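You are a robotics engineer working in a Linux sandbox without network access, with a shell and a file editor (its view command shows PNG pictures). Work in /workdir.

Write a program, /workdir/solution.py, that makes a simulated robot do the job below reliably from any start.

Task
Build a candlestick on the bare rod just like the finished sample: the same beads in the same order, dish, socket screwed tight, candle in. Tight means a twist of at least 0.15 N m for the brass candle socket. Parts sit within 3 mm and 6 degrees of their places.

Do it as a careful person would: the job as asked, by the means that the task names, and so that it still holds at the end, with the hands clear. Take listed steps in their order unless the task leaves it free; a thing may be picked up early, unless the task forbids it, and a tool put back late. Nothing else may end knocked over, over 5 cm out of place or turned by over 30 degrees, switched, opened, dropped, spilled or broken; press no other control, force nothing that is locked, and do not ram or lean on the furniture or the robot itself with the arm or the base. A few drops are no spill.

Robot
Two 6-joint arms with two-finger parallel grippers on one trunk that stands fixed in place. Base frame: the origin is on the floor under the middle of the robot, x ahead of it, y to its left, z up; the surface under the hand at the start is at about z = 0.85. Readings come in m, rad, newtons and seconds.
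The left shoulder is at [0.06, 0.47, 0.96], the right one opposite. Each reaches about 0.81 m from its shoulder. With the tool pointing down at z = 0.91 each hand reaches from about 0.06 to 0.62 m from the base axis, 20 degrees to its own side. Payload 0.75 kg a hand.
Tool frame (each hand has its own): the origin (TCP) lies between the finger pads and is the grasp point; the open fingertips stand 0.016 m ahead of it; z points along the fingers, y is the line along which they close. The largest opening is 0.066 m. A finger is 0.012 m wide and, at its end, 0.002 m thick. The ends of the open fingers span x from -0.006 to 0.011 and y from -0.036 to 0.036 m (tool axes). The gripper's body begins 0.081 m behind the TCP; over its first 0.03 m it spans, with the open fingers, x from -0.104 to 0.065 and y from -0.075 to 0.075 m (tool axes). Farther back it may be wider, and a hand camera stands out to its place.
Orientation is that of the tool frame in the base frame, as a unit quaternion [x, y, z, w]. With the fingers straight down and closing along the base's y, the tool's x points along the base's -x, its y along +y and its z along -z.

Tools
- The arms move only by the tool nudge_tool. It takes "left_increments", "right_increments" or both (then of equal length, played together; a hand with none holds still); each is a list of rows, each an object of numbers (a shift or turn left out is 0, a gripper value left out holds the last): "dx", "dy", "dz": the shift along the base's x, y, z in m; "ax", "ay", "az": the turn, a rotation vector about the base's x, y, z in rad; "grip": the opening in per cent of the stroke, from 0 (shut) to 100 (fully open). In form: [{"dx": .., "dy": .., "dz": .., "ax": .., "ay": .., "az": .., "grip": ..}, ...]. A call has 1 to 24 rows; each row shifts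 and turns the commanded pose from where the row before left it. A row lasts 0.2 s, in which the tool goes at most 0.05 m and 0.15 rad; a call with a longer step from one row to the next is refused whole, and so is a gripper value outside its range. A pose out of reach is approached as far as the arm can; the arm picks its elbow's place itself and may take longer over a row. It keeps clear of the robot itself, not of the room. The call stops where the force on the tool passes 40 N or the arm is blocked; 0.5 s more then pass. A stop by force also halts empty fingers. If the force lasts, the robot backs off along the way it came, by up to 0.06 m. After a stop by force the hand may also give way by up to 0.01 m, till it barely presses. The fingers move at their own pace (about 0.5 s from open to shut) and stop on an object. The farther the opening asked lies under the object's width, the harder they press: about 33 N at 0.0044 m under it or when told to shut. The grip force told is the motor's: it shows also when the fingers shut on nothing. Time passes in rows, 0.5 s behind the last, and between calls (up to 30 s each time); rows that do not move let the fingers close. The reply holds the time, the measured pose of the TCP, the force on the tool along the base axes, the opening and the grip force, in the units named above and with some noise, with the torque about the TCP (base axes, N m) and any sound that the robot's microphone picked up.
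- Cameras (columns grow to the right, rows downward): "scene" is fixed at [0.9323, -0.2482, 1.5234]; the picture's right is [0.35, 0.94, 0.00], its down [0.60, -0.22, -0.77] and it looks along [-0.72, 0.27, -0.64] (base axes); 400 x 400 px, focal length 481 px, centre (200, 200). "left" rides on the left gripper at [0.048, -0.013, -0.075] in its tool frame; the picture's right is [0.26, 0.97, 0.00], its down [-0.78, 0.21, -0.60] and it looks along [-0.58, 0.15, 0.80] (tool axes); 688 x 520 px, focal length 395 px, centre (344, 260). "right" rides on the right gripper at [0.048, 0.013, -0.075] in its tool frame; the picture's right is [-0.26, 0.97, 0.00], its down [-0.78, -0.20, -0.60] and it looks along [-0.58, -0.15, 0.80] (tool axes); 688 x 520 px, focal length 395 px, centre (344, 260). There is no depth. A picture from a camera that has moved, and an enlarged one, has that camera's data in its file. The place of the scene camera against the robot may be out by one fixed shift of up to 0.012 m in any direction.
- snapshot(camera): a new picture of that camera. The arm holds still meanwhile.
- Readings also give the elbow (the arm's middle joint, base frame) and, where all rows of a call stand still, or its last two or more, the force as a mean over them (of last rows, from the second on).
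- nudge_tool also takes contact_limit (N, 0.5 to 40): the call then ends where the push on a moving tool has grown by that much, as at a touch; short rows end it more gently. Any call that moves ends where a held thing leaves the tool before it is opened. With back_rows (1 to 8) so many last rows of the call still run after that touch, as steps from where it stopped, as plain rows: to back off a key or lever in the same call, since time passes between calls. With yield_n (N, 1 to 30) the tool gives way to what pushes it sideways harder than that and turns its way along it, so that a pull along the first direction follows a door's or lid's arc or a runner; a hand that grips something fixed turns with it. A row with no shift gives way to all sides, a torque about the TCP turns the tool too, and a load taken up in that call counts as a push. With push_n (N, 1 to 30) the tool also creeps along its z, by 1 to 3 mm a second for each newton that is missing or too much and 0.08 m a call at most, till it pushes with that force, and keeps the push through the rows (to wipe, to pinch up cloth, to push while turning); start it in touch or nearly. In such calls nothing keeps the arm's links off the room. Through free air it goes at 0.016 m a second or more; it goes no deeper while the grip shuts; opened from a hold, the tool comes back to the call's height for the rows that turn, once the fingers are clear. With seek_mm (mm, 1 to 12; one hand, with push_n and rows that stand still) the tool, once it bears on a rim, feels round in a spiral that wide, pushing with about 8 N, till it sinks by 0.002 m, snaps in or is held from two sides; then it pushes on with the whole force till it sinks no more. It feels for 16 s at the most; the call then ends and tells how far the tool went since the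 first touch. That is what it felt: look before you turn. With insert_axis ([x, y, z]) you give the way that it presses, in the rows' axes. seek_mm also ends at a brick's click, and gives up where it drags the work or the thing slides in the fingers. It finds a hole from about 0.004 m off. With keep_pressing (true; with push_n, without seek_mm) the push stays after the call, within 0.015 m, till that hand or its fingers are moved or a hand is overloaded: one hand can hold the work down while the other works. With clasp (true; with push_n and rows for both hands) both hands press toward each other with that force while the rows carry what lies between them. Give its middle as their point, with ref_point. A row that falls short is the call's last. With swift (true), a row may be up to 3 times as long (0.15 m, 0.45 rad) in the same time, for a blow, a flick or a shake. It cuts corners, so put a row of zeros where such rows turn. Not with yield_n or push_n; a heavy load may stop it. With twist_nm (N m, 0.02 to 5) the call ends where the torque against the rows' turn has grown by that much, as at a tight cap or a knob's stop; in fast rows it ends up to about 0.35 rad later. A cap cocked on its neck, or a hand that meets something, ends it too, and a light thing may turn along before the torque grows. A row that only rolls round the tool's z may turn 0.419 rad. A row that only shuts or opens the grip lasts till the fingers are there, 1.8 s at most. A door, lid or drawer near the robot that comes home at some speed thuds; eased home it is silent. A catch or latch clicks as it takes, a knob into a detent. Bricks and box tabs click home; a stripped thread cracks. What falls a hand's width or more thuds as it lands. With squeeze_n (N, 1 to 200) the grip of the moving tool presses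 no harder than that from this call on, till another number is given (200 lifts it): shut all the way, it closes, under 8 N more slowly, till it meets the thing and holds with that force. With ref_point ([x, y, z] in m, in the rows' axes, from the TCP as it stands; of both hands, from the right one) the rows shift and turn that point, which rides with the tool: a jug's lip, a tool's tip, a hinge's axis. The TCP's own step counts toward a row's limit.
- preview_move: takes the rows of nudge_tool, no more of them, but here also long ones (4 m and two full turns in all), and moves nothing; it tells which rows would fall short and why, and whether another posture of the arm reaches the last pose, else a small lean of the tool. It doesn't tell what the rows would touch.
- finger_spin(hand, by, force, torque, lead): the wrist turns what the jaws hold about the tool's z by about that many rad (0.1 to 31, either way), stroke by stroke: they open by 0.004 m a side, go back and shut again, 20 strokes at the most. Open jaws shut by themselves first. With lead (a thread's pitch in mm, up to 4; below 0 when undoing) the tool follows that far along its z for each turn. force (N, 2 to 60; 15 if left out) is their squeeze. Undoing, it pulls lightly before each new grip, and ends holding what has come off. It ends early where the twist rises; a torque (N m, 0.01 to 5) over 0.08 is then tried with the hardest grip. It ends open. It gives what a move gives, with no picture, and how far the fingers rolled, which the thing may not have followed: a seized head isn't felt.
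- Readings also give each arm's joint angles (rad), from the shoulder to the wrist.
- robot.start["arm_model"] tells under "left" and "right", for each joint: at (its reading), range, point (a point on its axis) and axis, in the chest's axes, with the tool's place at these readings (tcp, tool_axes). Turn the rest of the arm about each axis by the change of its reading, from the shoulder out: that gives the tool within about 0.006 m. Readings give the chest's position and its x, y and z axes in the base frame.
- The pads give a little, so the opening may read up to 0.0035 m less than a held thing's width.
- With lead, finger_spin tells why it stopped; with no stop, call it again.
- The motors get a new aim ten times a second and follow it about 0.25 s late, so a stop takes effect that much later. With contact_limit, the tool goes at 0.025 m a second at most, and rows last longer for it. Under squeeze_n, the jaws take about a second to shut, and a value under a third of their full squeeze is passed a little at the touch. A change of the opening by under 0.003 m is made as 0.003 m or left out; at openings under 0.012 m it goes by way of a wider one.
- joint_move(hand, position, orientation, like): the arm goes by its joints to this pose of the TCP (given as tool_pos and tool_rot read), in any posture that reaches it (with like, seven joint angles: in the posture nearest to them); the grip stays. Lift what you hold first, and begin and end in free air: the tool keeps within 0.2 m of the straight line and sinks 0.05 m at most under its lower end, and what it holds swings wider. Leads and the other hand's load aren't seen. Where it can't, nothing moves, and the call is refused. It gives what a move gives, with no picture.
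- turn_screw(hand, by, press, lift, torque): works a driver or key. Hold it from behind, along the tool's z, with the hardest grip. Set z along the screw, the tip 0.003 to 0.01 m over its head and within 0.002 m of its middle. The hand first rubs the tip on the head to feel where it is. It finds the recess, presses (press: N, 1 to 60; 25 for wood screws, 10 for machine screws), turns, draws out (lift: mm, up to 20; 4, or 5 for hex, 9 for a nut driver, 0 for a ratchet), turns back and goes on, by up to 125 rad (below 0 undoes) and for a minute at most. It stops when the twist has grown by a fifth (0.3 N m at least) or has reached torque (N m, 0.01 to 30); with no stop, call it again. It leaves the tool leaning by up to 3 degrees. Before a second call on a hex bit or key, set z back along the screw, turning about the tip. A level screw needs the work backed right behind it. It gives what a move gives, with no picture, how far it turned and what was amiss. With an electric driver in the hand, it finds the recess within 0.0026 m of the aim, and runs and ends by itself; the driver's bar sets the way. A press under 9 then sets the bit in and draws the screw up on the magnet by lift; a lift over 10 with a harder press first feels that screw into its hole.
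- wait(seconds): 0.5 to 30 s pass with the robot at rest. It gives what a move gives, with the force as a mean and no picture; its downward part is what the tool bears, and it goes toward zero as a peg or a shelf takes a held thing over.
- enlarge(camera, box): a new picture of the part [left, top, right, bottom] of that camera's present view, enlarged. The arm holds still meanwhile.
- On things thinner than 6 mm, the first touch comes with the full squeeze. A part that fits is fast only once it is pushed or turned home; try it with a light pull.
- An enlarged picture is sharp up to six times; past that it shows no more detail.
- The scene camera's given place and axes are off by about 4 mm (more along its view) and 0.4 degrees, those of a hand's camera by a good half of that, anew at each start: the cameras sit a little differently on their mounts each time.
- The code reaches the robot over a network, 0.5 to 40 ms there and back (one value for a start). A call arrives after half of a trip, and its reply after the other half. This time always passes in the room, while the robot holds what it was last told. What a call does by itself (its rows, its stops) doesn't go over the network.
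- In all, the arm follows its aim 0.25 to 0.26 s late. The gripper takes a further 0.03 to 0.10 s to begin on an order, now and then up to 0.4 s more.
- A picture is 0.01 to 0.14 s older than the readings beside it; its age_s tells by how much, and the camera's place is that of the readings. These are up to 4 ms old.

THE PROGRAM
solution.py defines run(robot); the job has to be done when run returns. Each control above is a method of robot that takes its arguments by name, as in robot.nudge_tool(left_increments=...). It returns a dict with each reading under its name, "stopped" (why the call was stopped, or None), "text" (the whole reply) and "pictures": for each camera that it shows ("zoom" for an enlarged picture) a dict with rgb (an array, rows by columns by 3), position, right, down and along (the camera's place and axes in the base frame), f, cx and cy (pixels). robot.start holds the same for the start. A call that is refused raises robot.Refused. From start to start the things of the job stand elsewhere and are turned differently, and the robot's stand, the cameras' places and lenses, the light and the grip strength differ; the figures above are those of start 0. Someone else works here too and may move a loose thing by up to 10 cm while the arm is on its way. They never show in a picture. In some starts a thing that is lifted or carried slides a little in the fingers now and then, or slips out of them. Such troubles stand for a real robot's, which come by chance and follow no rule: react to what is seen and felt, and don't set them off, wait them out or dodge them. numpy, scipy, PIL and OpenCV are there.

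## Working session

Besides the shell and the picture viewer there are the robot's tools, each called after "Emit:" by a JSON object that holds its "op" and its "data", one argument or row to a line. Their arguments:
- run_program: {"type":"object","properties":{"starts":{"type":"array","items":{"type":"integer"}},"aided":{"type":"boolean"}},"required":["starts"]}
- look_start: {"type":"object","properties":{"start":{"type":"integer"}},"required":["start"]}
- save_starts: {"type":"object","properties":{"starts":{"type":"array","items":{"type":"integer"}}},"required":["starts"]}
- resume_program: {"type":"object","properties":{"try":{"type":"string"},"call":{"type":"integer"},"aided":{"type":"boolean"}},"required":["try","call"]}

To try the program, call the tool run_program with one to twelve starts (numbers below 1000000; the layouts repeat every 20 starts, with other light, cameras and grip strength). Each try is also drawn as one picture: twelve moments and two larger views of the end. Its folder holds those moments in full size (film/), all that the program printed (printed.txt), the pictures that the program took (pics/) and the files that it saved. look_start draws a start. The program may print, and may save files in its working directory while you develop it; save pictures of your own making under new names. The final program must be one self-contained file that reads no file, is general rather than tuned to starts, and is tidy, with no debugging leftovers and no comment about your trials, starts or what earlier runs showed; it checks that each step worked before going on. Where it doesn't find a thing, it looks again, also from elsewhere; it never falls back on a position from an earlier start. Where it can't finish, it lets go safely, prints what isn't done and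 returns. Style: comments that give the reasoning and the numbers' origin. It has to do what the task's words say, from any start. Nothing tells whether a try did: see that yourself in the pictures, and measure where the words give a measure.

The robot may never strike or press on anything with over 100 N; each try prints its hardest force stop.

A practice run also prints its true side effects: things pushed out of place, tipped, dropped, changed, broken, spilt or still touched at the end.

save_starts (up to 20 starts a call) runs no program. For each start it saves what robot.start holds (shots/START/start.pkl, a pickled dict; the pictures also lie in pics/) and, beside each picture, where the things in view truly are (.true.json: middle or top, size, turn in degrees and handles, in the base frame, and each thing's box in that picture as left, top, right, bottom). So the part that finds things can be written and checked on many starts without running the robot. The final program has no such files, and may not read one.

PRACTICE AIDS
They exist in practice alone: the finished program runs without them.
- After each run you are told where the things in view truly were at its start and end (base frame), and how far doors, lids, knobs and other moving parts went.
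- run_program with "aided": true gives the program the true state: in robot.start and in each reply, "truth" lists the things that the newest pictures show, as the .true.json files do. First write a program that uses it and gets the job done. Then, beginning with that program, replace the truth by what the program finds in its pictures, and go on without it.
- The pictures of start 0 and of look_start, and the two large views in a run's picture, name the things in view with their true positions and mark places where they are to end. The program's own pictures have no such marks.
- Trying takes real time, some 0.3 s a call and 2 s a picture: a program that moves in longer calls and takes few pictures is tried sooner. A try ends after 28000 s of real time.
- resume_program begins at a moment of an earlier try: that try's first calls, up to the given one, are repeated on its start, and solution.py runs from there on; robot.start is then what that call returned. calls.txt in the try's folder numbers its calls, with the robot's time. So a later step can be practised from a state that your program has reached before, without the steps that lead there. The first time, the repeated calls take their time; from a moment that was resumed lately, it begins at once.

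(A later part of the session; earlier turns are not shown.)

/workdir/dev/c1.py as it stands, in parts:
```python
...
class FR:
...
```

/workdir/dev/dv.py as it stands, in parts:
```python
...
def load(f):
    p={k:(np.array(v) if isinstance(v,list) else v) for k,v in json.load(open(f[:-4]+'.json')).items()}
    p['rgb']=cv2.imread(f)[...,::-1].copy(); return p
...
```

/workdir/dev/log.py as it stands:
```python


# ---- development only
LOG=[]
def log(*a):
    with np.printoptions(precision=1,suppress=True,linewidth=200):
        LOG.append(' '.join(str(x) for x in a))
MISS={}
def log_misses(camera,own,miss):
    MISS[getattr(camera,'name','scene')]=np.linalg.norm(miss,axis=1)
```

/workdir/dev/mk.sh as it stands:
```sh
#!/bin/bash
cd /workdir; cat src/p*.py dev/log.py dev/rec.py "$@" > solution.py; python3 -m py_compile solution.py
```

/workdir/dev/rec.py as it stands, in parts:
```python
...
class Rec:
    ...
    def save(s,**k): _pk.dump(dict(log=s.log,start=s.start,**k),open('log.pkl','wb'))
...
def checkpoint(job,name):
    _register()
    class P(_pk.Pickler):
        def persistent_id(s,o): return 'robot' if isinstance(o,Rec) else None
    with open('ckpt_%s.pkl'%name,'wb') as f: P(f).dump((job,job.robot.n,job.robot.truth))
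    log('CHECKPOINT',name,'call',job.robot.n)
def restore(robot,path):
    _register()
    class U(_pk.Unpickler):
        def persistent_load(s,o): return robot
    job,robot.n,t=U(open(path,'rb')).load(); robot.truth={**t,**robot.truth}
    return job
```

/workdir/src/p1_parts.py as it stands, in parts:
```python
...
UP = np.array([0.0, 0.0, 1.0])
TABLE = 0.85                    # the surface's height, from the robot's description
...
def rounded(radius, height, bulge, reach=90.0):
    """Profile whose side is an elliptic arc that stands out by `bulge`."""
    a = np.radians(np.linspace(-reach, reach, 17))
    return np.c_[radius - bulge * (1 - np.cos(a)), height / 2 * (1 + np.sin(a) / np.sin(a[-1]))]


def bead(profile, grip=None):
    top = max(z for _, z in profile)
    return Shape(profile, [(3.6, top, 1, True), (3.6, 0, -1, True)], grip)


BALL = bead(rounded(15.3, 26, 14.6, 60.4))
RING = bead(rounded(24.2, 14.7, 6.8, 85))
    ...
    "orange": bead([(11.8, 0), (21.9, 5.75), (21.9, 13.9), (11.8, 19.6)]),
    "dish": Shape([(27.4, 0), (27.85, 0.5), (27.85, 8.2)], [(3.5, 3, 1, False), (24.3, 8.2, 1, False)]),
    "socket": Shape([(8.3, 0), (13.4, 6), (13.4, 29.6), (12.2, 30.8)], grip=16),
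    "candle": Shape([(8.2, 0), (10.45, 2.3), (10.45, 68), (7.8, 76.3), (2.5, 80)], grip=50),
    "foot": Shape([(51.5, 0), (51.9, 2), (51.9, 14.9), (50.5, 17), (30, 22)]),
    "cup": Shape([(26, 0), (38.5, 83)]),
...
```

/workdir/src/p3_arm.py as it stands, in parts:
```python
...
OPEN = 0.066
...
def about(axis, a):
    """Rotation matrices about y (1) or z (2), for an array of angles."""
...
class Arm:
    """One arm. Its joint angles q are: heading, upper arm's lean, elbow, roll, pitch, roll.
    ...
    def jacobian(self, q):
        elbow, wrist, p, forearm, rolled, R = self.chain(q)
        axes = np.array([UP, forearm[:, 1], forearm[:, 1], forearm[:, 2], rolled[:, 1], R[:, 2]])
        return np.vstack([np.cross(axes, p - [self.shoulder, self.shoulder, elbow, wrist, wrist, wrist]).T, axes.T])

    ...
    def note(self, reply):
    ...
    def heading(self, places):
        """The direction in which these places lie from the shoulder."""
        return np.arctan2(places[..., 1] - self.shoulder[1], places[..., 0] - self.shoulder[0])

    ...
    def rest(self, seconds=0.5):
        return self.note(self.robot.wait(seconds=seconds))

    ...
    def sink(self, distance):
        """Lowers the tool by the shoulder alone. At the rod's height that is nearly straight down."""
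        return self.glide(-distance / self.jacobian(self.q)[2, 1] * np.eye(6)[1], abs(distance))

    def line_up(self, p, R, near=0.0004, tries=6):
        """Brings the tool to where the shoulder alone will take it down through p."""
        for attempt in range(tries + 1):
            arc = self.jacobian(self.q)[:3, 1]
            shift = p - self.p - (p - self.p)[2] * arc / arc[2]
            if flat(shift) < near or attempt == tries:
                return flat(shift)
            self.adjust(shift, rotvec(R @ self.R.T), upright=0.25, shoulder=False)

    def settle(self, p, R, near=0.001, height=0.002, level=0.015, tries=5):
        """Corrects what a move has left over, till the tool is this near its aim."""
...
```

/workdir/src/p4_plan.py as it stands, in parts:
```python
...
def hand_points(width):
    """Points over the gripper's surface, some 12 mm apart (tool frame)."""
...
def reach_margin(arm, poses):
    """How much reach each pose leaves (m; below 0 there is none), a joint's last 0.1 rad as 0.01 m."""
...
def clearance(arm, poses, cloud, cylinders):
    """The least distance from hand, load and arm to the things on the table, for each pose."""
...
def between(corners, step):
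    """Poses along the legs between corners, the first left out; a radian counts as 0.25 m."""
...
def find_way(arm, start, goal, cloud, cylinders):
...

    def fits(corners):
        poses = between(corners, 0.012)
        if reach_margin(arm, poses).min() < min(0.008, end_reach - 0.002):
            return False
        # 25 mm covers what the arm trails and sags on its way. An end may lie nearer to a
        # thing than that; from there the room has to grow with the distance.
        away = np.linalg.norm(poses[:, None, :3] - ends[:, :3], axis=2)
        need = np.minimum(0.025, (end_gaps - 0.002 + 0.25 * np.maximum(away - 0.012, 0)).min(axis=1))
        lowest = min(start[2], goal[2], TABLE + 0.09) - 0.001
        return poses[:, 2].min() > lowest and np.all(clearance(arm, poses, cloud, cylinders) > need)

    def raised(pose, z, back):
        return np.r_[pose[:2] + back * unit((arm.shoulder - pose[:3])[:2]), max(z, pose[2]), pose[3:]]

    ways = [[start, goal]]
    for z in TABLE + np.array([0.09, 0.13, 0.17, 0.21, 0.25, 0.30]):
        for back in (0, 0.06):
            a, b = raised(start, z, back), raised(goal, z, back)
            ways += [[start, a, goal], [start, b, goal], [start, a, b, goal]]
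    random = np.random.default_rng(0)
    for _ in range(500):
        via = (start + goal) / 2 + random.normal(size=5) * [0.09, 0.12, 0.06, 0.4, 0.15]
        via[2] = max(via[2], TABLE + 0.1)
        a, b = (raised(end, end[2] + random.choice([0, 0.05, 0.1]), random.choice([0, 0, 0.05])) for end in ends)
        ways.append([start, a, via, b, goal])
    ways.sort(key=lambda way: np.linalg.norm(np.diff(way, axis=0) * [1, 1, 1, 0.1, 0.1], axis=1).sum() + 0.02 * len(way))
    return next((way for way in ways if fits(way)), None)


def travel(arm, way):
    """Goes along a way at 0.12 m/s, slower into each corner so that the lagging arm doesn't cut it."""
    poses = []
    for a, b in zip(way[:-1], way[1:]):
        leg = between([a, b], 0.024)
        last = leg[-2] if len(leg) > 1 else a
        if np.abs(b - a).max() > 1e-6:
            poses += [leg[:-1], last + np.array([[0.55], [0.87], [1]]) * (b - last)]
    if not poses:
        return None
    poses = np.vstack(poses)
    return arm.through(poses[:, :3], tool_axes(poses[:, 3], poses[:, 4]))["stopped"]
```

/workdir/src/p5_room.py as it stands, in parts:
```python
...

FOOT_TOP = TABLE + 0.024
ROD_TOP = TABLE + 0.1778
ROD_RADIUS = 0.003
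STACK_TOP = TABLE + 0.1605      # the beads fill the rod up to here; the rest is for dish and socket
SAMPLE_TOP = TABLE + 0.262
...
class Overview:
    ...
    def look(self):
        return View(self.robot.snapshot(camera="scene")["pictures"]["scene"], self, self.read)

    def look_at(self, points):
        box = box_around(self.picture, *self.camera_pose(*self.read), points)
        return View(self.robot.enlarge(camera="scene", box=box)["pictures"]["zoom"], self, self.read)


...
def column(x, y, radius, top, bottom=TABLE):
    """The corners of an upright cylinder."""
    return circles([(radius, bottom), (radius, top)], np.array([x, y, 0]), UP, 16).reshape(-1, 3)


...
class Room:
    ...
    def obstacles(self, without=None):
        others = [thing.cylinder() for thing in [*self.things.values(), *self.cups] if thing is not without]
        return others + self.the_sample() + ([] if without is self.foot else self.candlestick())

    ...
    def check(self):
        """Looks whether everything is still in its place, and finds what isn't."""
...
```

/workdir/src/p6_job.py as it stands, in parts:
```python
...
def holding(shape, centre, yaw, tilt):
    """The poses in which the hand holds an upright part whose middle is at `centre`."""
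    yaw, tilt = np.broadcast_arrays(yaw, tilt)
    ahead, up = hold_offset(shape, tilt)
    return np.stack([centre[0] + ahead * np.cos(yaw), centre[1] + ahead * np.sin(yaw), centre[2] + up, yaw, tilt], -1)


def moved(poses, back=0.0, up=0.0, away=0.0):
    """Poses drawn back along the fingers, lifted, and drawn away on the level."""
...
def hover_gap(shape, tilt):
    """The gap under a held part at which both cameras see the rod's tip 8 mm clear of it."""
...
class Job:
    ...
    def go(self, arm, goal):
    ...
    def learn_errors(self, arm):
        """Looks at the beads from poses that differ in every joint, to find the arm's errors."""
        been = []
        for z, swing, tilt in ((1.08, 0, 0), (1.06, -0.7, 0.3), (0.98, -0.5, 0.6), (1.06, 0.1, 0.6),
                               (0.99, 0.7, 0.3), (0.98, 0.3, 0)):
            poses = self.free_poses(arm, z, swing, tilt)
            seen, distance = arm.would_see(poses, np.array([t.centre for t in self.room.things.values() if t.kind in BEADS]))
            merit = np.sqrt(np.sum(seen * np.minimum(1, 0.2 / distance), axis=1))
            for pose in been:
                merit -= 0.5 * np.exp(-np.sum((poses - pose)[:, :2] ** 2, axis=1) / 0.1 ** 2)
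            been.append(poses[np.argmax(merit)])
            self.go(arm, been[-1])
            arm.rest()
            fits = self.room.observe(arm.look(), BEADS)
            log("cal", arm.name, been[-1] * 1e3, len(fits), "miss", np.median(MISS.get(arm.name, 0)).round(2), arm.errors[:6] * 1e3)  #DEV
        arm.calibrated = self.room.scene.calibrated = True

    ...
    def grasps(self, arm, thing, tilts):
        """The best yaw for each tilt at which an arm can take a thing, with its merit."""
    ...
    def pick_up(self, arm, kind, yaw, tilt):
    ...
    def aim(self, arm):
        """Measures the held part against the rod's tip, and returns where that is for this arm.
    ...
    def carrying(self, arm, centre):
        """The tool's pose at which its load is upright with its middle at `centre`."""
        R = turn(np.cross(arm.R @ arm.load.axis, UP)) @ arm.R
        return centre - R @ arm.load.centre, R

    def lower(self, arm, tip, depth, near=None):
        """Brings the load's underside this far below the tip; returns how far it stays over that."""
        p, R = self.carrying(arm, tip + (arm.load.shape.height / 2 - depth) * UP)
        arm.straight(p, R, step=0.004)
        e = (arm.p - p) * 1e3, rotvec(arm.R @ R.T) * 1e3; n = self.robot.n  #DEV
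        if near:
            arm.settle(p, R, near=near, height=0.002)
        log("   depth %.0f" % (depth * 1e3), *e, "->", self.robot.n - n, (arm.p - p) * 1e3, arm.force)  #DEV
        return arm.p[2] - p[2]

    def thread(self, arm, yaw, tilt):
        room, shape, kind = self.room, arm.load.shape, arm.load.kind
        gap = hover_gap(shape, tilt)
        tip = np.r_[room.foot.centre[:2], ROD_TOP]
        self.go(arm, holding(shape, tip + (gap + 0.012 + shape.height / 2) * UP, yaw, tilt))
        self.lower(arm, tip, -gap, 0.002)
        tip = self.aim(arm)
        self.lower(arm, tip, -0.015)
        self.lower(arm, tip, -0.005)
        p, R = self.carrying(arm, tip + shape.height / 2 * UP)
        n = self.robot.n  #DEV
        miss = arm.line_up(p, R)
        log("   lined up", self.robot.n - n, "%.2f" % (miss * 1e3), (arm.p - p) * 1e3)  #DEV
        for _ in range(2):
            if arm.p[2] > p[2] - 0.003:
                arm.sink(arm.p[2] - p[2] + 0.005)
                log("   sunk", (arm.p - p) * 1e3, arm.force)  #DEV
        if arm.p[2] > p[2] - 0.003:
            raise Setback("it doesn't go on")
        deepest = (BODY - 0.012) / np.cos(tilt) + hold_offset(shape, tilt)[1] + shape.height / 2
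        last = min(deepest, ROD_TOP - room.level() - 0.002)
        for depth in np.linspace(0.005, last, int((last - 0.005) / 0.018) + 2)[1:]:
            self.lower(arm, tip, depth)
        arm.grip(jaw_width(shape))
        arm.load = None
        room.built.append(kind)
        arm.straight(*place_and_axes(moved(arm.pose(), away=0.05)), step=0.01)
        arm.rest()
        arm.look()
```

```bash
cd /workdir; cat > dev/j2.py <<'E'
exec(open('/workdir/dev/c1.py').read().split("if __name__")[0])
import sys
np.set_printoptions(precision=1,suppress=True,linewidth=250,formatter={'float':lambda x:'%6.1f'%x})
L=pickle.load(open(sorted(glob.glob('/workdir/runs/'+sys.argv[1]))[-1]+'/log.pkl','rb'))
L0=pickle.load(open(sorted(glob.glob('/workdir/runs/'+sys.argv[2]))[-1]+'/log.pkl','rb')); rb=FR(L0['start'])
h=sys.argv[3]; a=Arm(rb,h)
for lo,hi in zip(sys.argv[4::2],sys.argv[5::2]):
  print(); q0=None
  for e in L['log']:
    rows=e['args'].get(h+'_increments')
    if e['call'] in('snapshot','enlarge') or (not rows and e['call']!='wait') or not int(lo)-3<=e['n']<=int(hi): continue
    if q0 is not None:
        d=np.sum([[r.get(k,0) for k in('dx','dy','dz','ax','ay','az')] for r in rows or [{}]],axis=0)
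        dc=np.linalg.solve(a.jacobian(a.q+a.lead),d)
    a.note(e); q=a.q.copy(); p=a.read[0]
    if q0 is not None:
        hd=a.heading(p); dp=about(2,-hd)@(p-p0)
        print('%3d %s%2d'%(e['n'],e['call'][0],len(rows or [])),'dc',dc*1e3,'dq',(q-q0)*1e3,'fwd/side/up',dp*1e3,'pred',about(2,-hd)@a.jacobian(q)[:3]@(q-q0)*1e3)
    q0,p0=q,p
E
python3 dev/j2.py 014_start13 013_start13 right 77 90 113 125 222 235
```

```text
 75 n 2 dc [  10.1  -66.1   71.3  -15.6  -66.5   11.0] dq [   7.1  -32.5   49.1  -10.7  -52.1    9.1] fwd/side/up [  -3.4    1.4    0.4] pred [  -4.0    1.5    1.0]
 76 n 3 dc [  -0.0    0.1   11.0   -3.8  -12.6    3.4] dq [   4.0    0.2   13.7   -8.8  -17.9   15.6] fwd/side/up [   0.2    0.4   -3.6] pred [   0.5    0.5   -3.8]
 77 w 0 dc [   0.0   -0.0   -0.0    0.0    0.0   -0.0] dq [   0.1   -1.9    0.7   -0.3    0.5    0.5] fwd/side/up [  -0.1    0.0   -0.1] pred [  -0.4    0.0    0.6]
 80 n 4 dc [  -8.3   38.9   46.2    0.3  -48.5  -10.3] dq [  -3.9    2.2   51.1   -3.3  -55.2   -7.1] fwd/side/up [  -0.4   -2.7  -15.6] pred [  -0.7   -2.4  -15.8]
 81 n 3 dc [   7.4    8.4   20.4    7.2  -24.0    9.4] dq [   4.0   16.1   12.0    3.0  -18.0    0.9] fwd/side/up [   1.8    2.2  -10.3] pred [   2.0    2.3  -10.6]
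 82 n 2 dc [   0.0   -0.2   -0.0  -12.0   16.1    7.7] dq [  -0.1   -0.0    6.0   -4.9    4.2   11.2] fwd/side/up [  -1.9   -0.9   -2.5] pred [  -2.0   -0.8   -2.9]
 83 n 2 dc [  -0.1    0.1    0.0    0.4  -13.7  -11.1] dq [   0.9    2.9    0.0   -4.8   -2.0  -11.3] fwd/side/up [   0.8    0.3   -1.6] pred [   0.6   -0.3   -1.2]
 84 n 2 dc [   0.2    0.0    0.0   -2.7   -3.5   23.2] dq [   0.2   -0.0    0.1   -0.4   -2.1   20.6] fwd/side/up [   0.1    0.1   -0.1] pred [   0.3    0.0    0.2]
 85 n 2 dc [  -0.1    0.0   -0.0   -2.3   -2.6   -9.9] dq [   0.1   -0.0    1.2   -5.1   -0.1    0.0] fwd/side/up [   0.1   -0.9    0.0] pred [  -0.2   -0.7   -0.4]
 86 n 2 dc [   0.0    0.0    0.0    9.2   -2.5   -4.3] dq [  -0.1   -0.0    2.1   10.2  -12.2  -13.3] fwd/side/up [   1.5    1.5    0.4] pred [   1.6    1.5    0.5]
 87 n 2 dc [   0.1   -0.2   -0.0  -12.7   15.2   14.4] dq [  -1.0    0.0   -0.0   -1.9   14.0    7.0] fwd/side/up [  -2.2   -0.5   -1.6] pred [  -2.4   -0.8   -1.5]
 88 n 3 dc [   0.0    9.7    0.5   -0.0   -0.1    0.0] dq [   3.0    0.0    0.1  -12.9   -0.1   13.9] fwd/side/up [  -0.1   -0.6   -0.1] pred [   0.0   -0.5    0.0]
 89 n 3 dc [   0.0    9.5    0.5   -0.0   -0.1    0.0] dq [   0.1   14.1   -0.1   -0.1    2.1    0.1] fwd/side/up [   0.6   -0.1   -6.9] pred [   0.8    0.0   -6.9]
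 90 n 4 dc [  -0.1  -46.1   71.8    9.0 -100.2    0.7] dq [  -3.0  -12.0   65.0   15.1  -95.0  -12.0] fwd/side/up [   0.8    0.5  -10.3] pred [   0.1    0.6  -10.0]

111 n19 dc [-130.9 -1141.4 1592.2  -37.2 -451.1   78.8] dq [-198.1 -793.0  629.9   11.1  136.1  -14.1] fwd/side/up [-171.4 -126.4  188.8] pred [-232.2  -91.7  106.7]
112 n 8 dc [  -5.9   -8.1   98.1    2.9  -79.5   -7.3] dq [  -5.0  -14.0  105.0   -2.0  -86.0    0.0] fwd/side/up [  -6.0   -3.0  -26.8] pred [  -7.3   -2.8  -26.9]
113 w 0 dc [   0.0   -0.0   -0.0    0.0    0.0   -0.0] dq [   0.0    0.0    2.0    0.0   -0.0   -0.0] fwd/side/up [  -0.3   -0.2   -0.1] pred [  -0.4    0.0   -0.8]
116 n 2 dc [  13.9   51.9  -35.9  -30.4   29.2   19.5] dq [   7.0   20.0  -27.0  -21.0   30.0   10.0] fwd/side/up [   2.1   -0.1   -2.4] pred [   2.2   -0.1   -1.7]
117 n 3 dc [   3.0  -39.9   48.6   -5.5  -45.6    4.9] dq [   4.0    0.0   28.0   -6.9  -33.0    8.9] fwd/side/up [   0.1    0.6   -7.3] pred [  -0.1    0.9   -7.8]
118 n 2 dc [  -0.0    0.0    0.0   -0.1   15.9    0.0] dq [   1.0   -7.0    9.0   -2.9   -2.0    4.0] fwd/side/up [  -2.2    0.3   -0.4] pred [  -2.2   -0.0   -0.1]
119 n 2 dc [  -0.0   -0.1   -0.0   -2.4  -11.9    2.4] dq [  -0.0    0.0    2.0    0.1   -1.9   -0.2] fwd/side/up [   0.0    0.1    0.4] pred [  -0.1    0.0   -0.6]
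120 n 2 dc [  -0.0   -0.0    0.0   -3.6   -4.2    4.0] dq [   0.0   -2.0   -0.1   -0.0    0.1   -0.1] fwd/side/up [   0.0    0.0    0.1] pred [  -0.2    0.0    1.0]
121 n 2 dc [  -0.0   -0.0    0.0   -3.6   -3.9    4.0] dq [   2.0   -0.0    0.0  -16.0  -12.1   13.9] fwd/side/up [   2.3   -1.7    1.7] pred [   2.0   -1.4    1.4]
122 n 2 dc [   0.0    0.0   -0.0   13.6   19.6   -9.2] dq [  -0.0    0.1   -0.1   16.0   18.1  -13.0] fwd/side/up [  -3.2    2.7   -2.0] pred [  -3.0    2.4   -1.9]
123 n 2 dc [  -0.1   -0.1    0.0  -15.3  -16.7   17.8] dq [   0.0   -0.0    0.0  -12.1  -14.1    9.1] fwd/side/up [   2.4   -2.0    1.4] pred [   2.4   -1.8    1.6]
124 n 6 dc [  -0.0   58.2    2.3    0.0   -0.6    0.0] dq [   0.0   23.0    4.9   -4.0   -6.0    9.0] fwd/side/up [   1.8   -0.2  -12.5] pred [   1.9   -0.6  -12.3]
125 n 5 dc [   0.1   -3.6   66.9    8.6  -75.5    3.3] dq [   0.0    1.0   59.0   11.1  -68.9   -2.0] fwd/side/up [  -1.3    0.8  -17.6] pred [  -1.7    1.8  -16.8]

220 n 2 dc [ -11.4  -57.2   65.9   23.9  -61.8  -13.2] dq [  -9.0  -21.0   47.0   19.9  -51.0  -14.0] fwd/side/up [  -2.7   -0.4   -3.3] pred [  -2.4   -1.1   -3.6]
221 n 2 dc [  -0.0    0.0    8.5    2.3  -13.0    0.0] dq [  -1.0   -5.0   14.0    1.9  -22.0   -1.9] fwd/side/up [   0.6   -0.3   -1.2] pred [   0.5   -0.2   -0.9]
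222 n 2 dc [   0.0    0.0    3.3    4.4   -3.6   -4.7] dq [   0.0    0.0    4.9    0.0   -3.9   -0.0] fwd/side/up [   0.0    0.1   -1.3] pred [  -0.3   -0.0   -1.6]
223 w 0 dc [   0.0   -0.0   -0.0    0.0    0.0   -0.0] dq [   0.0   -2.0   -0.1    0.0    0.1    0.0] fwd/side/up [  -0.3    0.1   -0.1] pred [  -0.2    0.0    1.0]
226 n 4 dc [   5.7   47.0   25.6   -8.4  -21.9    7.5] dq [   1.0   18.1   26.0    2.0  -25.9    0.0] fwd/side/up [   1.0    0.9  -15.7] pred [   1.0    0.7  -16.4]
227 n 2 dc [  -0.0    1.0   23.9   -5.5  -24.7   -0.5] dq [   2.0    1.0   23.0   -6.9  -24.0    3.0] fwd/side/up [  -0.3   -0.4   -7.4] pred [  -0.6   -0.2   -7.2]
228 n 2 dc [   0.0   -0.2   -0.0   -2.9   13.4    4.0] dq [   0.0   -0.0    4.0   -7.0   13.9   13.0] fwd/side/up [  -3.0   -1.1   -3.0] pred [  -3.2   -1.1   -3.1]
229 n 2 dc [  -0.1    0.1    0.1   10.8  -23.0  -15.6] dq [  -0.0    2.0    0.0   16.0  -25.1  -20.1] fwd/side/up [   4.1    2.5    2.3] pred [   4.4    2.3    1.8]
230 n 2 dc [   0.1   -0.2   -0.0  -18.6   18.5   17.7] dq [   0.0   -0.0    0.0  -16.0   14.0    9.0] fwd/side/up [  -2.3   -2.1   -1.9] pred [  -2.4   -2.4   -1.5]
231 n 2 dc [   0.1    0.1   -0.0    7.3  -12.7    6.1] dq [   0.1    0.0   -0.0   -2.1   -2.0   12.1] fwd/side/up [   0.4   -0.4    0.1] pred [   0.3   -0.3    0.2]
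232 n 2 dc [  -0.1   -0.0    0.0    4.5   -2.9  -13.2] dq [   0.0   -0.0    0.0   11.0   -3.1  -14.0] fwd/side/up [   0.7    1.5    0.1] pred [   0.5    1.7    0.3]
233 n 2 dc [   0.0   -0.1    1.8  -11.8   -0.0   11.1] dq [  -0.0    0.0    1.0  -10.9   -9.0   11.0] fwd/side/up [   1.1   -1.7    0.4] pred [   1.3   -1.7    0.5]
234 n 4 dc [   0.0   20.0    1.4   -0.0   -0.3    0.0] dq [   0.0    7.0    0.0    0.1    4.0   -2.1] fwd/side/up [  -0.1    0.1   -3.3] pred [  -0.1    0.0   -3.8]
235 n 3 dc [   0.0    9.6    0.6   -0.0   -0.1    0.0] dq [   2.0   18.0    2.0    2.0   -4.0    0.1] fwd/side/up [   1.8    0.4   -8.4] pred [   1.6    1.3   -9.0]
```

```bash
cd /workdir; cat > dev/ck.py <<'E'
import sys,types,pickle,glob,time
import numpy as np
np.set_printoptions(precision=1,suppress=True,linewidth=220)
__name__='sol'; sys.modules['sol']=types.ModuleType('sol')
exec(open('/workdir/dev/dv.py').read())
sys.modules['sol'].__dict__.update(globals())
def ck(path):
    class U(pickle.Unpickler):
        def persistent_load(s,o): return None
    return U(open(sorted(glob.glob('/workdir/runs/'+path))[-1],'rb')).load()[0]
E
cat > dev/k1.py <<'E'
exec(open('/workdir/dev/ck.py').read())
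job=ck('014_start13/ckpt_green.pkl'); room=job.room; t=room.things['dish']
for a in job.arms:
    g=job.grasps(a,t,[0.6,0.4,0.2,0]); print(a.name,g)
    if 0.6 in g:
        P=moved(holding(t.shape,t.centre,g[0.6][1],0.6),back=0.05)
        print(P*1e3,clearance(a,P,hand_points(OPEN),room.obstacles())*1e3,reach_margin(a,P)*1e3)
        print([ (np.array(c)*1e3,clearance(a,P,hand_points(OPEN),[c])*1e3) for c in room.obstacles() if clearance(a,P,hand_points(OPEN),[c])<0.03])
        print([(clearance(a,moved(P,up=u),hand_points(OPEN),room.obstacles())*1e3).round()[0] for u in np.arange(0,.25,.02)])
        print([(clearance(a,moved(P,back=u),hand_points(OPEN),room.obstacles())*1e3).round()[0] for u in np.arange(0,.25,.02)])
E
python3 dev/k1.py
```

```text
left {0.6: (np.float64(1.1754325675964359), np.float64(-0.2646139272237962)), 0.4: (np.float64(1.2164773501312383), np.float64(0.18538607277620356)), 0.2: (np.float64(1.318770111716206), np.float64(-0.7146139272237959))}
[ 418.7   23.6  911.6 -264.6  600. ] [12.] [52.5]
[(array([ 419.2,  148.7,   28. , 1027.8]), array([17.9], dtype=float32)), (array([ 321.9,  -66.1,   25. , 1012.6]), array([12.], dtype=float32))]
[np.float32(12.0), np.float32(12.0), np.float32(12.0), np.float32(14.0), np.float32(26.0), np.float32(32.0), np.float32(32.0), np.float32(34.0), np.float32(42.0), np.float32(48.0), np.float32(53.0), np.float32(62.0), np.float32(73.0)]
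[np.float32(12.0), np.float32(12.0), np.float32(12.0), np.float32(19.0), np.float32(25.0), np.float32(33.0), np.float32(41.0), np.float32(48.0), np.float32(56.0), np.float32(65.0), np.float32(77.0), np.float32(92.0), np.float32(109.0)]
right {0.4: (np.float64(1.0725880861282346), np.float64(0.8975177007465603))}
```

```bash
cd /workdir; python3 - <<'E'
s=open('src/p1_parts.py').read()
old=s[s.index("BALL = bead("):s.index('    "dish": Shape')]
new='''BALL = bead(rounded(15.5, 26, 14.7, 60.4))
RING = bead(rounded(24.45, 15, 6.9, 85))
SHAPES = {
    "teal": bead([(24.2, 0), (24.95, 0.7), (24.95, 8.9), (12.9, 20)], grip=4.5),
    "yellow": BALL, "green": BALL, "blue": BALL,
    "purple": RING, "red": RING,
    "pink": bead([(15.9, 0), (16.9, 1), (16.9, 20), (15.9, 21)]),
    "black": bead([(22.3, 0), (23.4, 1.1), (23.4, 10.9), (22.3, 12)]),
    "orange": bead([(11.9, 0), (22, 5.9), (22, 14.1), (11.9, 20)]),
'''
s=s.replace(old,new)
s=s.replace("(50.5, 17), (30, 22)])","(50.5, 17), (30, 22), (10, 24)])")
open('src/p1_parts.py','w').write(s)
s=open('src/p5_room.py').read()
s=s.replace("FOOT_TOP = TABLE + 0.024\n",'FOOT_TOP = TABLE + SHAPES["foot"].height\n').replace("TABLE + 0.1605 ","TABLE + 0.164  ")
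open('src/p5_room.py','w').write(s)

s=open('src/p4_plan.py').read()
old=s[s.index("    def fits(corners):"):s.index("    def raised(")]
new='''    def room_on(corners):
        poses = between(corners, 0.012)
        if reach_margin(arm, poses).min() < min(0.008, end_reach - 0.002):
            return 0
        if poses[:, 2].min() < min(start[2], goal[2], TABLE + 0.09) - 0.001:
            return 0
        # An end may lie near a thing; from there the room only has to grow with the distance.
        away = np.linalg.norm(poses[:, None, :3] - ends[:, :3], axis=2)
        funnel = (end_gaps - 0.002 + 0.25 * np.maximum(away - 0.012, 0)).min(axis=1)
        gaps = clearance(arm, poses, cloud, cylinders)
        return gaps[gaps < funnel].min(initial=1)

'''
s=s.replace(old,new)
old=s[s.index("    random = np.random.default_rng(0)"):s.index("def travel(")]
new='''    random = np.random.default_rng(0)
    for _ in range(200):
        via = (start + goal) / 2 + random.normal(size=5) * [0.09, 0.12, 0.06, 0.4, 0.15]
        via[2] = max(via[2], TABLE + 0.1)
        a, b = (raised(end, end[2] + random.choice([0, 0.05, 0.1]), random.choice([0, 0, 0.05])) for end in ends)
        ways.append([start, a, via, b, goal])
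    ways.sort(key=lambda way: np.linalg.norm(np.diff(way, axis=0) * [1, 1, 1, 0.1, 0.1], axis=1).sum() + 0.02 * len(way))
    # 25 mm covers what the arm trails and sags on any way; 8 mm is the least that is tried.
    best, most = None, 0.008
    for way in ways:
        room = room_on(way)
        if room > most:
            best, most = way, room + 0.001
        if room > 0.025:
            break
    return best


'''
s=s.replace(old,new)
open('src/p4_plan.py','w').write(s)

s=open('src/p3_arm.py').read()
s=s.replace("def line_up(self, p, R, near=0.0004, tries=6):","def line_up(self, p, R, near=0.0008, tries=6):")
open('src/p3_arm.py','w').write(s)

s=open('src/p6_job.py').read()
old=s[s.index("    def thread(self"):s.index("        for _ in range(2):\n            if arm.p[2] > p[2] - 0.003:")]
new='''    def approach(self, arm, yaw, tilt):
        """Brings the load to just over the rod's tip; returns the tip and the pose that touches it."""
        shape = arm.load.shape
        gap = hover_gap(shape, tilt)
        tip = np.r_[self.room.foot.centre[:2], ROD_TOP]
        self.go(arm, holding(shape, tip + (gap + 0.005 + shape.height / 2) * UP, yaw, tilt))
        self.lower(arm, tip, -gap, 0.003)
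        tip = self.aim(arm)
        self.lower(arm, tip, -0.016)
        self.lower(arm, tip, -0.007)
        p, R = self.carrying(arm, tip + shape.height / 2 * UP)
        n = self.robot.n  #DEV
        miss = arm.line_up(p, R)
        log("   lined up", self.robot.n - n, "%.2f" % (miss * 1e3), (arm.p - p) * 1e3)  #DEV
        return tip, p

    def thread(self, arm, yaw, tilt):
        room, shape, kind = self.room, arm.load.shape, arm.load.kind
        tip, p = self.approach(arm, yaw, tilt)
'''
s=s.replace(old,new)
s=s.replace("arm.settle(p, R, near=near, height=0.002)","arm.settle(p, R, near=near, height=near)")
s=s.replace("        arm.rest()\n        arm.look()\n","        arm.rest()\n        arm.look()  #DEV\n")
open('src/p6_job.py','w').write(s)
E
cat > dev/e9.py <<'E'
def run(robot):
    import traceback
    robot=Rec(robot)
    try:
        job=restore(robot,'/workdir/runs/014_start13/ckpt_green.pkl'); room=job.room
        for t in room.things.values(): t.shape=SHAPES[t.kind]
        k='dish'; room.check(); a=job.arms[0]
        t=room.things[k]; g=job.grasps(a,t,[0.6])[0.6]
        job.pick_up(a,k,g[1],0.6)
        job.thread(a,a.heading(room.foot.centre),0.6)
        log('calls',robot.n,robot.clock,robot.truth['foot']['centre'],robot.truth[k]['centre'])
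        checkpoint(job,k)
        k='socket'; a=job.arms[1]; t=room.things[k]; g=job.grasps(a,t,[0])[0]
        job.pick_up(a,k,g[1],0)
        tip,p=job.approach(a,a.heading(room.foot.centre),0)
        job.p=p; job.tip=tip
        checkpoint(job,'over')
        for i in range(4):
            a.sink(max(a.p[2]-p[2],0)+0.004); log('sunk',(a.p-p)*1e3,a.force)
        room.scene.look_at(column(*tip[:2],0.03,ROD_TOP+0.035,ROD_TOP-0.02)); a.look()
    except Exception: log(traceback.format_exc()); print('EXC')
    finally:
        robot.save(); open('log.txt','w').write('\n'.join(LOG))
E
bash dev/mk.sh dev/e9.py; sed -n 1,2p runs/014_start13/calls.txt;  tail -6 runs/014_start13/calls.txt
```

```text
1 4.1 s nudge_tool
2 8.0 s nudge_tool
307 370.5 s wait
308 370.5 s snapshot
309 370.6 s snapshot
310 374.2 s nudge_tool
311 375.5 s snapshot
312 376.8 s snapshot
```

```bash
cd /workdir && ls && ls src dev runs && wc -l src/*.py && cat dev/mk.sh dev/rec.py dev/log.py dev/e9.py
```

```text
__pycache__
dev
pics
runs
shots
solution.py
src
start0
dev:
a1.py
a2.py
a3.py
a4.py
a5.py
a6.py
a7.py
base.py
c1.py
c10.py
c2.py
c3.py
c4.py
c5.py
c6.py
c7.py
c8.py
c9.py
cal008.pkl
ck.py
col.py
d1.py
d2.py
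d3.py
d4.py
d5.py
dv.py
e1.py
e2.py
e3.py
e4.py
e5.py
e6.py
e7.py
e8.py
e9.py
fake.py
fits.pkl
j1.py
j2.py
k1.py
kin.py
last.py
log.py
lst.py
lst.txt
m.png
m10.png
m17.png
m3.png
m5.png
mk.sh
mont.py
obs008.pkl
rec.py
sc0.png
sc1.png
show.sh

runs:
002_start0
003_start0
004_start0
005_start0
006_start0
007_start5
008_start10
008_start17
008_start3
008_start5
009_start5
010_start20
010_start21
010_start27
010_start28
010_start29
010_start34
010_start35
010_start36
010_start38
010_start39
011_start0
012_start0
013_start13
014_start13

src:
p1_parts.py
p2_vision.py
p3_arm.py
p4_plan.py
p5_room.py
p6_job.py
  115 src/p1_parts.py
  279 src/p2_vision.py
  324 src/p3_arm.py
  125 src/p4_plan.py
  373 src/p5_room.py
  255 src/p6_job.py
 1471 total
#!/bin/bash
cd /workdir; cat src/p*.py dev/log.py dev/rec.py "$@" > solution.py; python3 -m py_compile solution.py


# ---- development only: records every call
import pickle as _pk
class Rec:
    def __init__(s,r):
        s._r=r; s.start=r.start; s.Refused=r.Refused; s.log=[]; s.truth={}; s.n=0; s._t(r.start); s.clock=0
    def _t(s,r):
        K={'teal':'teal','yellow':'yellow','green':'green','blue':'blue ball','purple':'purple','red':'red ring','pink':'pink','black':'black disc','orange':'orange','dish':'drip dish','socket':'socket','candle':'cream candle','foot':'candlestick foot','sample':'sample','block':'candle block'}
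        for t in r.get('truth') or []:
            for k,n in K.items():
                if n in t['name'] and 'centre' in t: s.truth[k]=t
            if 'cup' in t['name']: s.truth['cup%d'%round(t['centre'][1]*20)]=t
    def __getattr__(s,name):
        f=getattr(s._r,name)
        def g(**k):
            r=f(**k); s._t(r); s.n+=1; s.clock=r.get('clock',s.clock)
            d={a:b for a,b in r.items() if a!='pictures'}; d.update(call=name,args=k,n=s.n)
            if r.get('pictures'): d['pics']={c:{a:b for a,b in p.items() if a!='rgb'} for c,p in r['pictures'].items()}
            s.log.append(d); return r
        return g
    def save(s,**k): _pk.dump(dict(log=s.log,start=s.start,**k),open('log.pkl','wb'))
def _register():
    import sys,types
    m=types.ModuleType('sol'); m.__dict__.update(globals()); sys.modules['sol']=m
    for v in list(globals().values()):
        if isinstance(v,type) and v.__module__==__name__: v.__module__='sol'
def checkpoint(job,name):
    _register()
    class P(_pk.Pickler):
        def persistent_id(s,o): return 'robot' if isinstance(o,Rec) else None
    with open('ckpt_%s.pkl'%name,'wb') as f: P(f).dump((job,job.robot.n,job.robot.truth))
    log('CHECKPOINT',name,'call',job.robot.n)
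def restore(robot,path):
    _register()
    class U(_pk.Unpickler):
        def persistent_load(s,o): return robot
    job,robot.n,t=U(open(path,'rb')).load(); robot.truth={**t,**robot.truth}
    return job


# ---- development only
LOG=[]
def log(*a):
    with np.printoptions(precision=1,suppress=True,linewidth=200):
        LOG.append(' '.join(str(x) for x in a))
MISS={}
def log_misses(camera,own,miss):
    MISS[getattr(camera,'name','scene')]=np.linalg.norm(miss,axis=1)
def run(robot):
    import traceback
    robot=Rec(robot)
    try:
        job=restore(robot,'/workdir/runs/014_start13/ckpt_green.pkl'); room=job.room
        for t in room.things.values(): t.shape=SHAPES[t.kind]
        k='dish'; room.check(); a=job.arms[0]
        t=room.things[k]; g=job.grasps(a,t,[0.6])[0.6]
        job.pick_up(a,k,g[1],0.6)
        job.thread(a,a.heading(room.foot.centre),0.6)
        log('calls',robot.n,robot.clock,robot.truth['foot']['centre'],robot.truth[k]['centre'])
        checkpoint(job,k)
        k='socket'; a=job.arms[1]; t=room.things[k]; g=job.grasps(a,t,[0])[0]
        job.pick_up(a,k,g[1],0)
        tip,p=job.approach(a,a.heading(room.foot.centre),0)
        job.p=p; job.tip=tip
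        checkpoint(job,'over')
        for i in range(4):
            a.sink(max(a.p[2]-p[2],0)+0.004); log('sunk',(a.p-p)*1e3,a.force)
        room.scene.look_at(column(*tip[:2],0.03,ROD_TOP+0.035,ROD_TOP-0.02)); a.look()
    except Exception: log(traceback.format_exc()); print('EXC')
    finally:
        robot.save(); open('log.txt','w').write('\n'.join(LOG))
```

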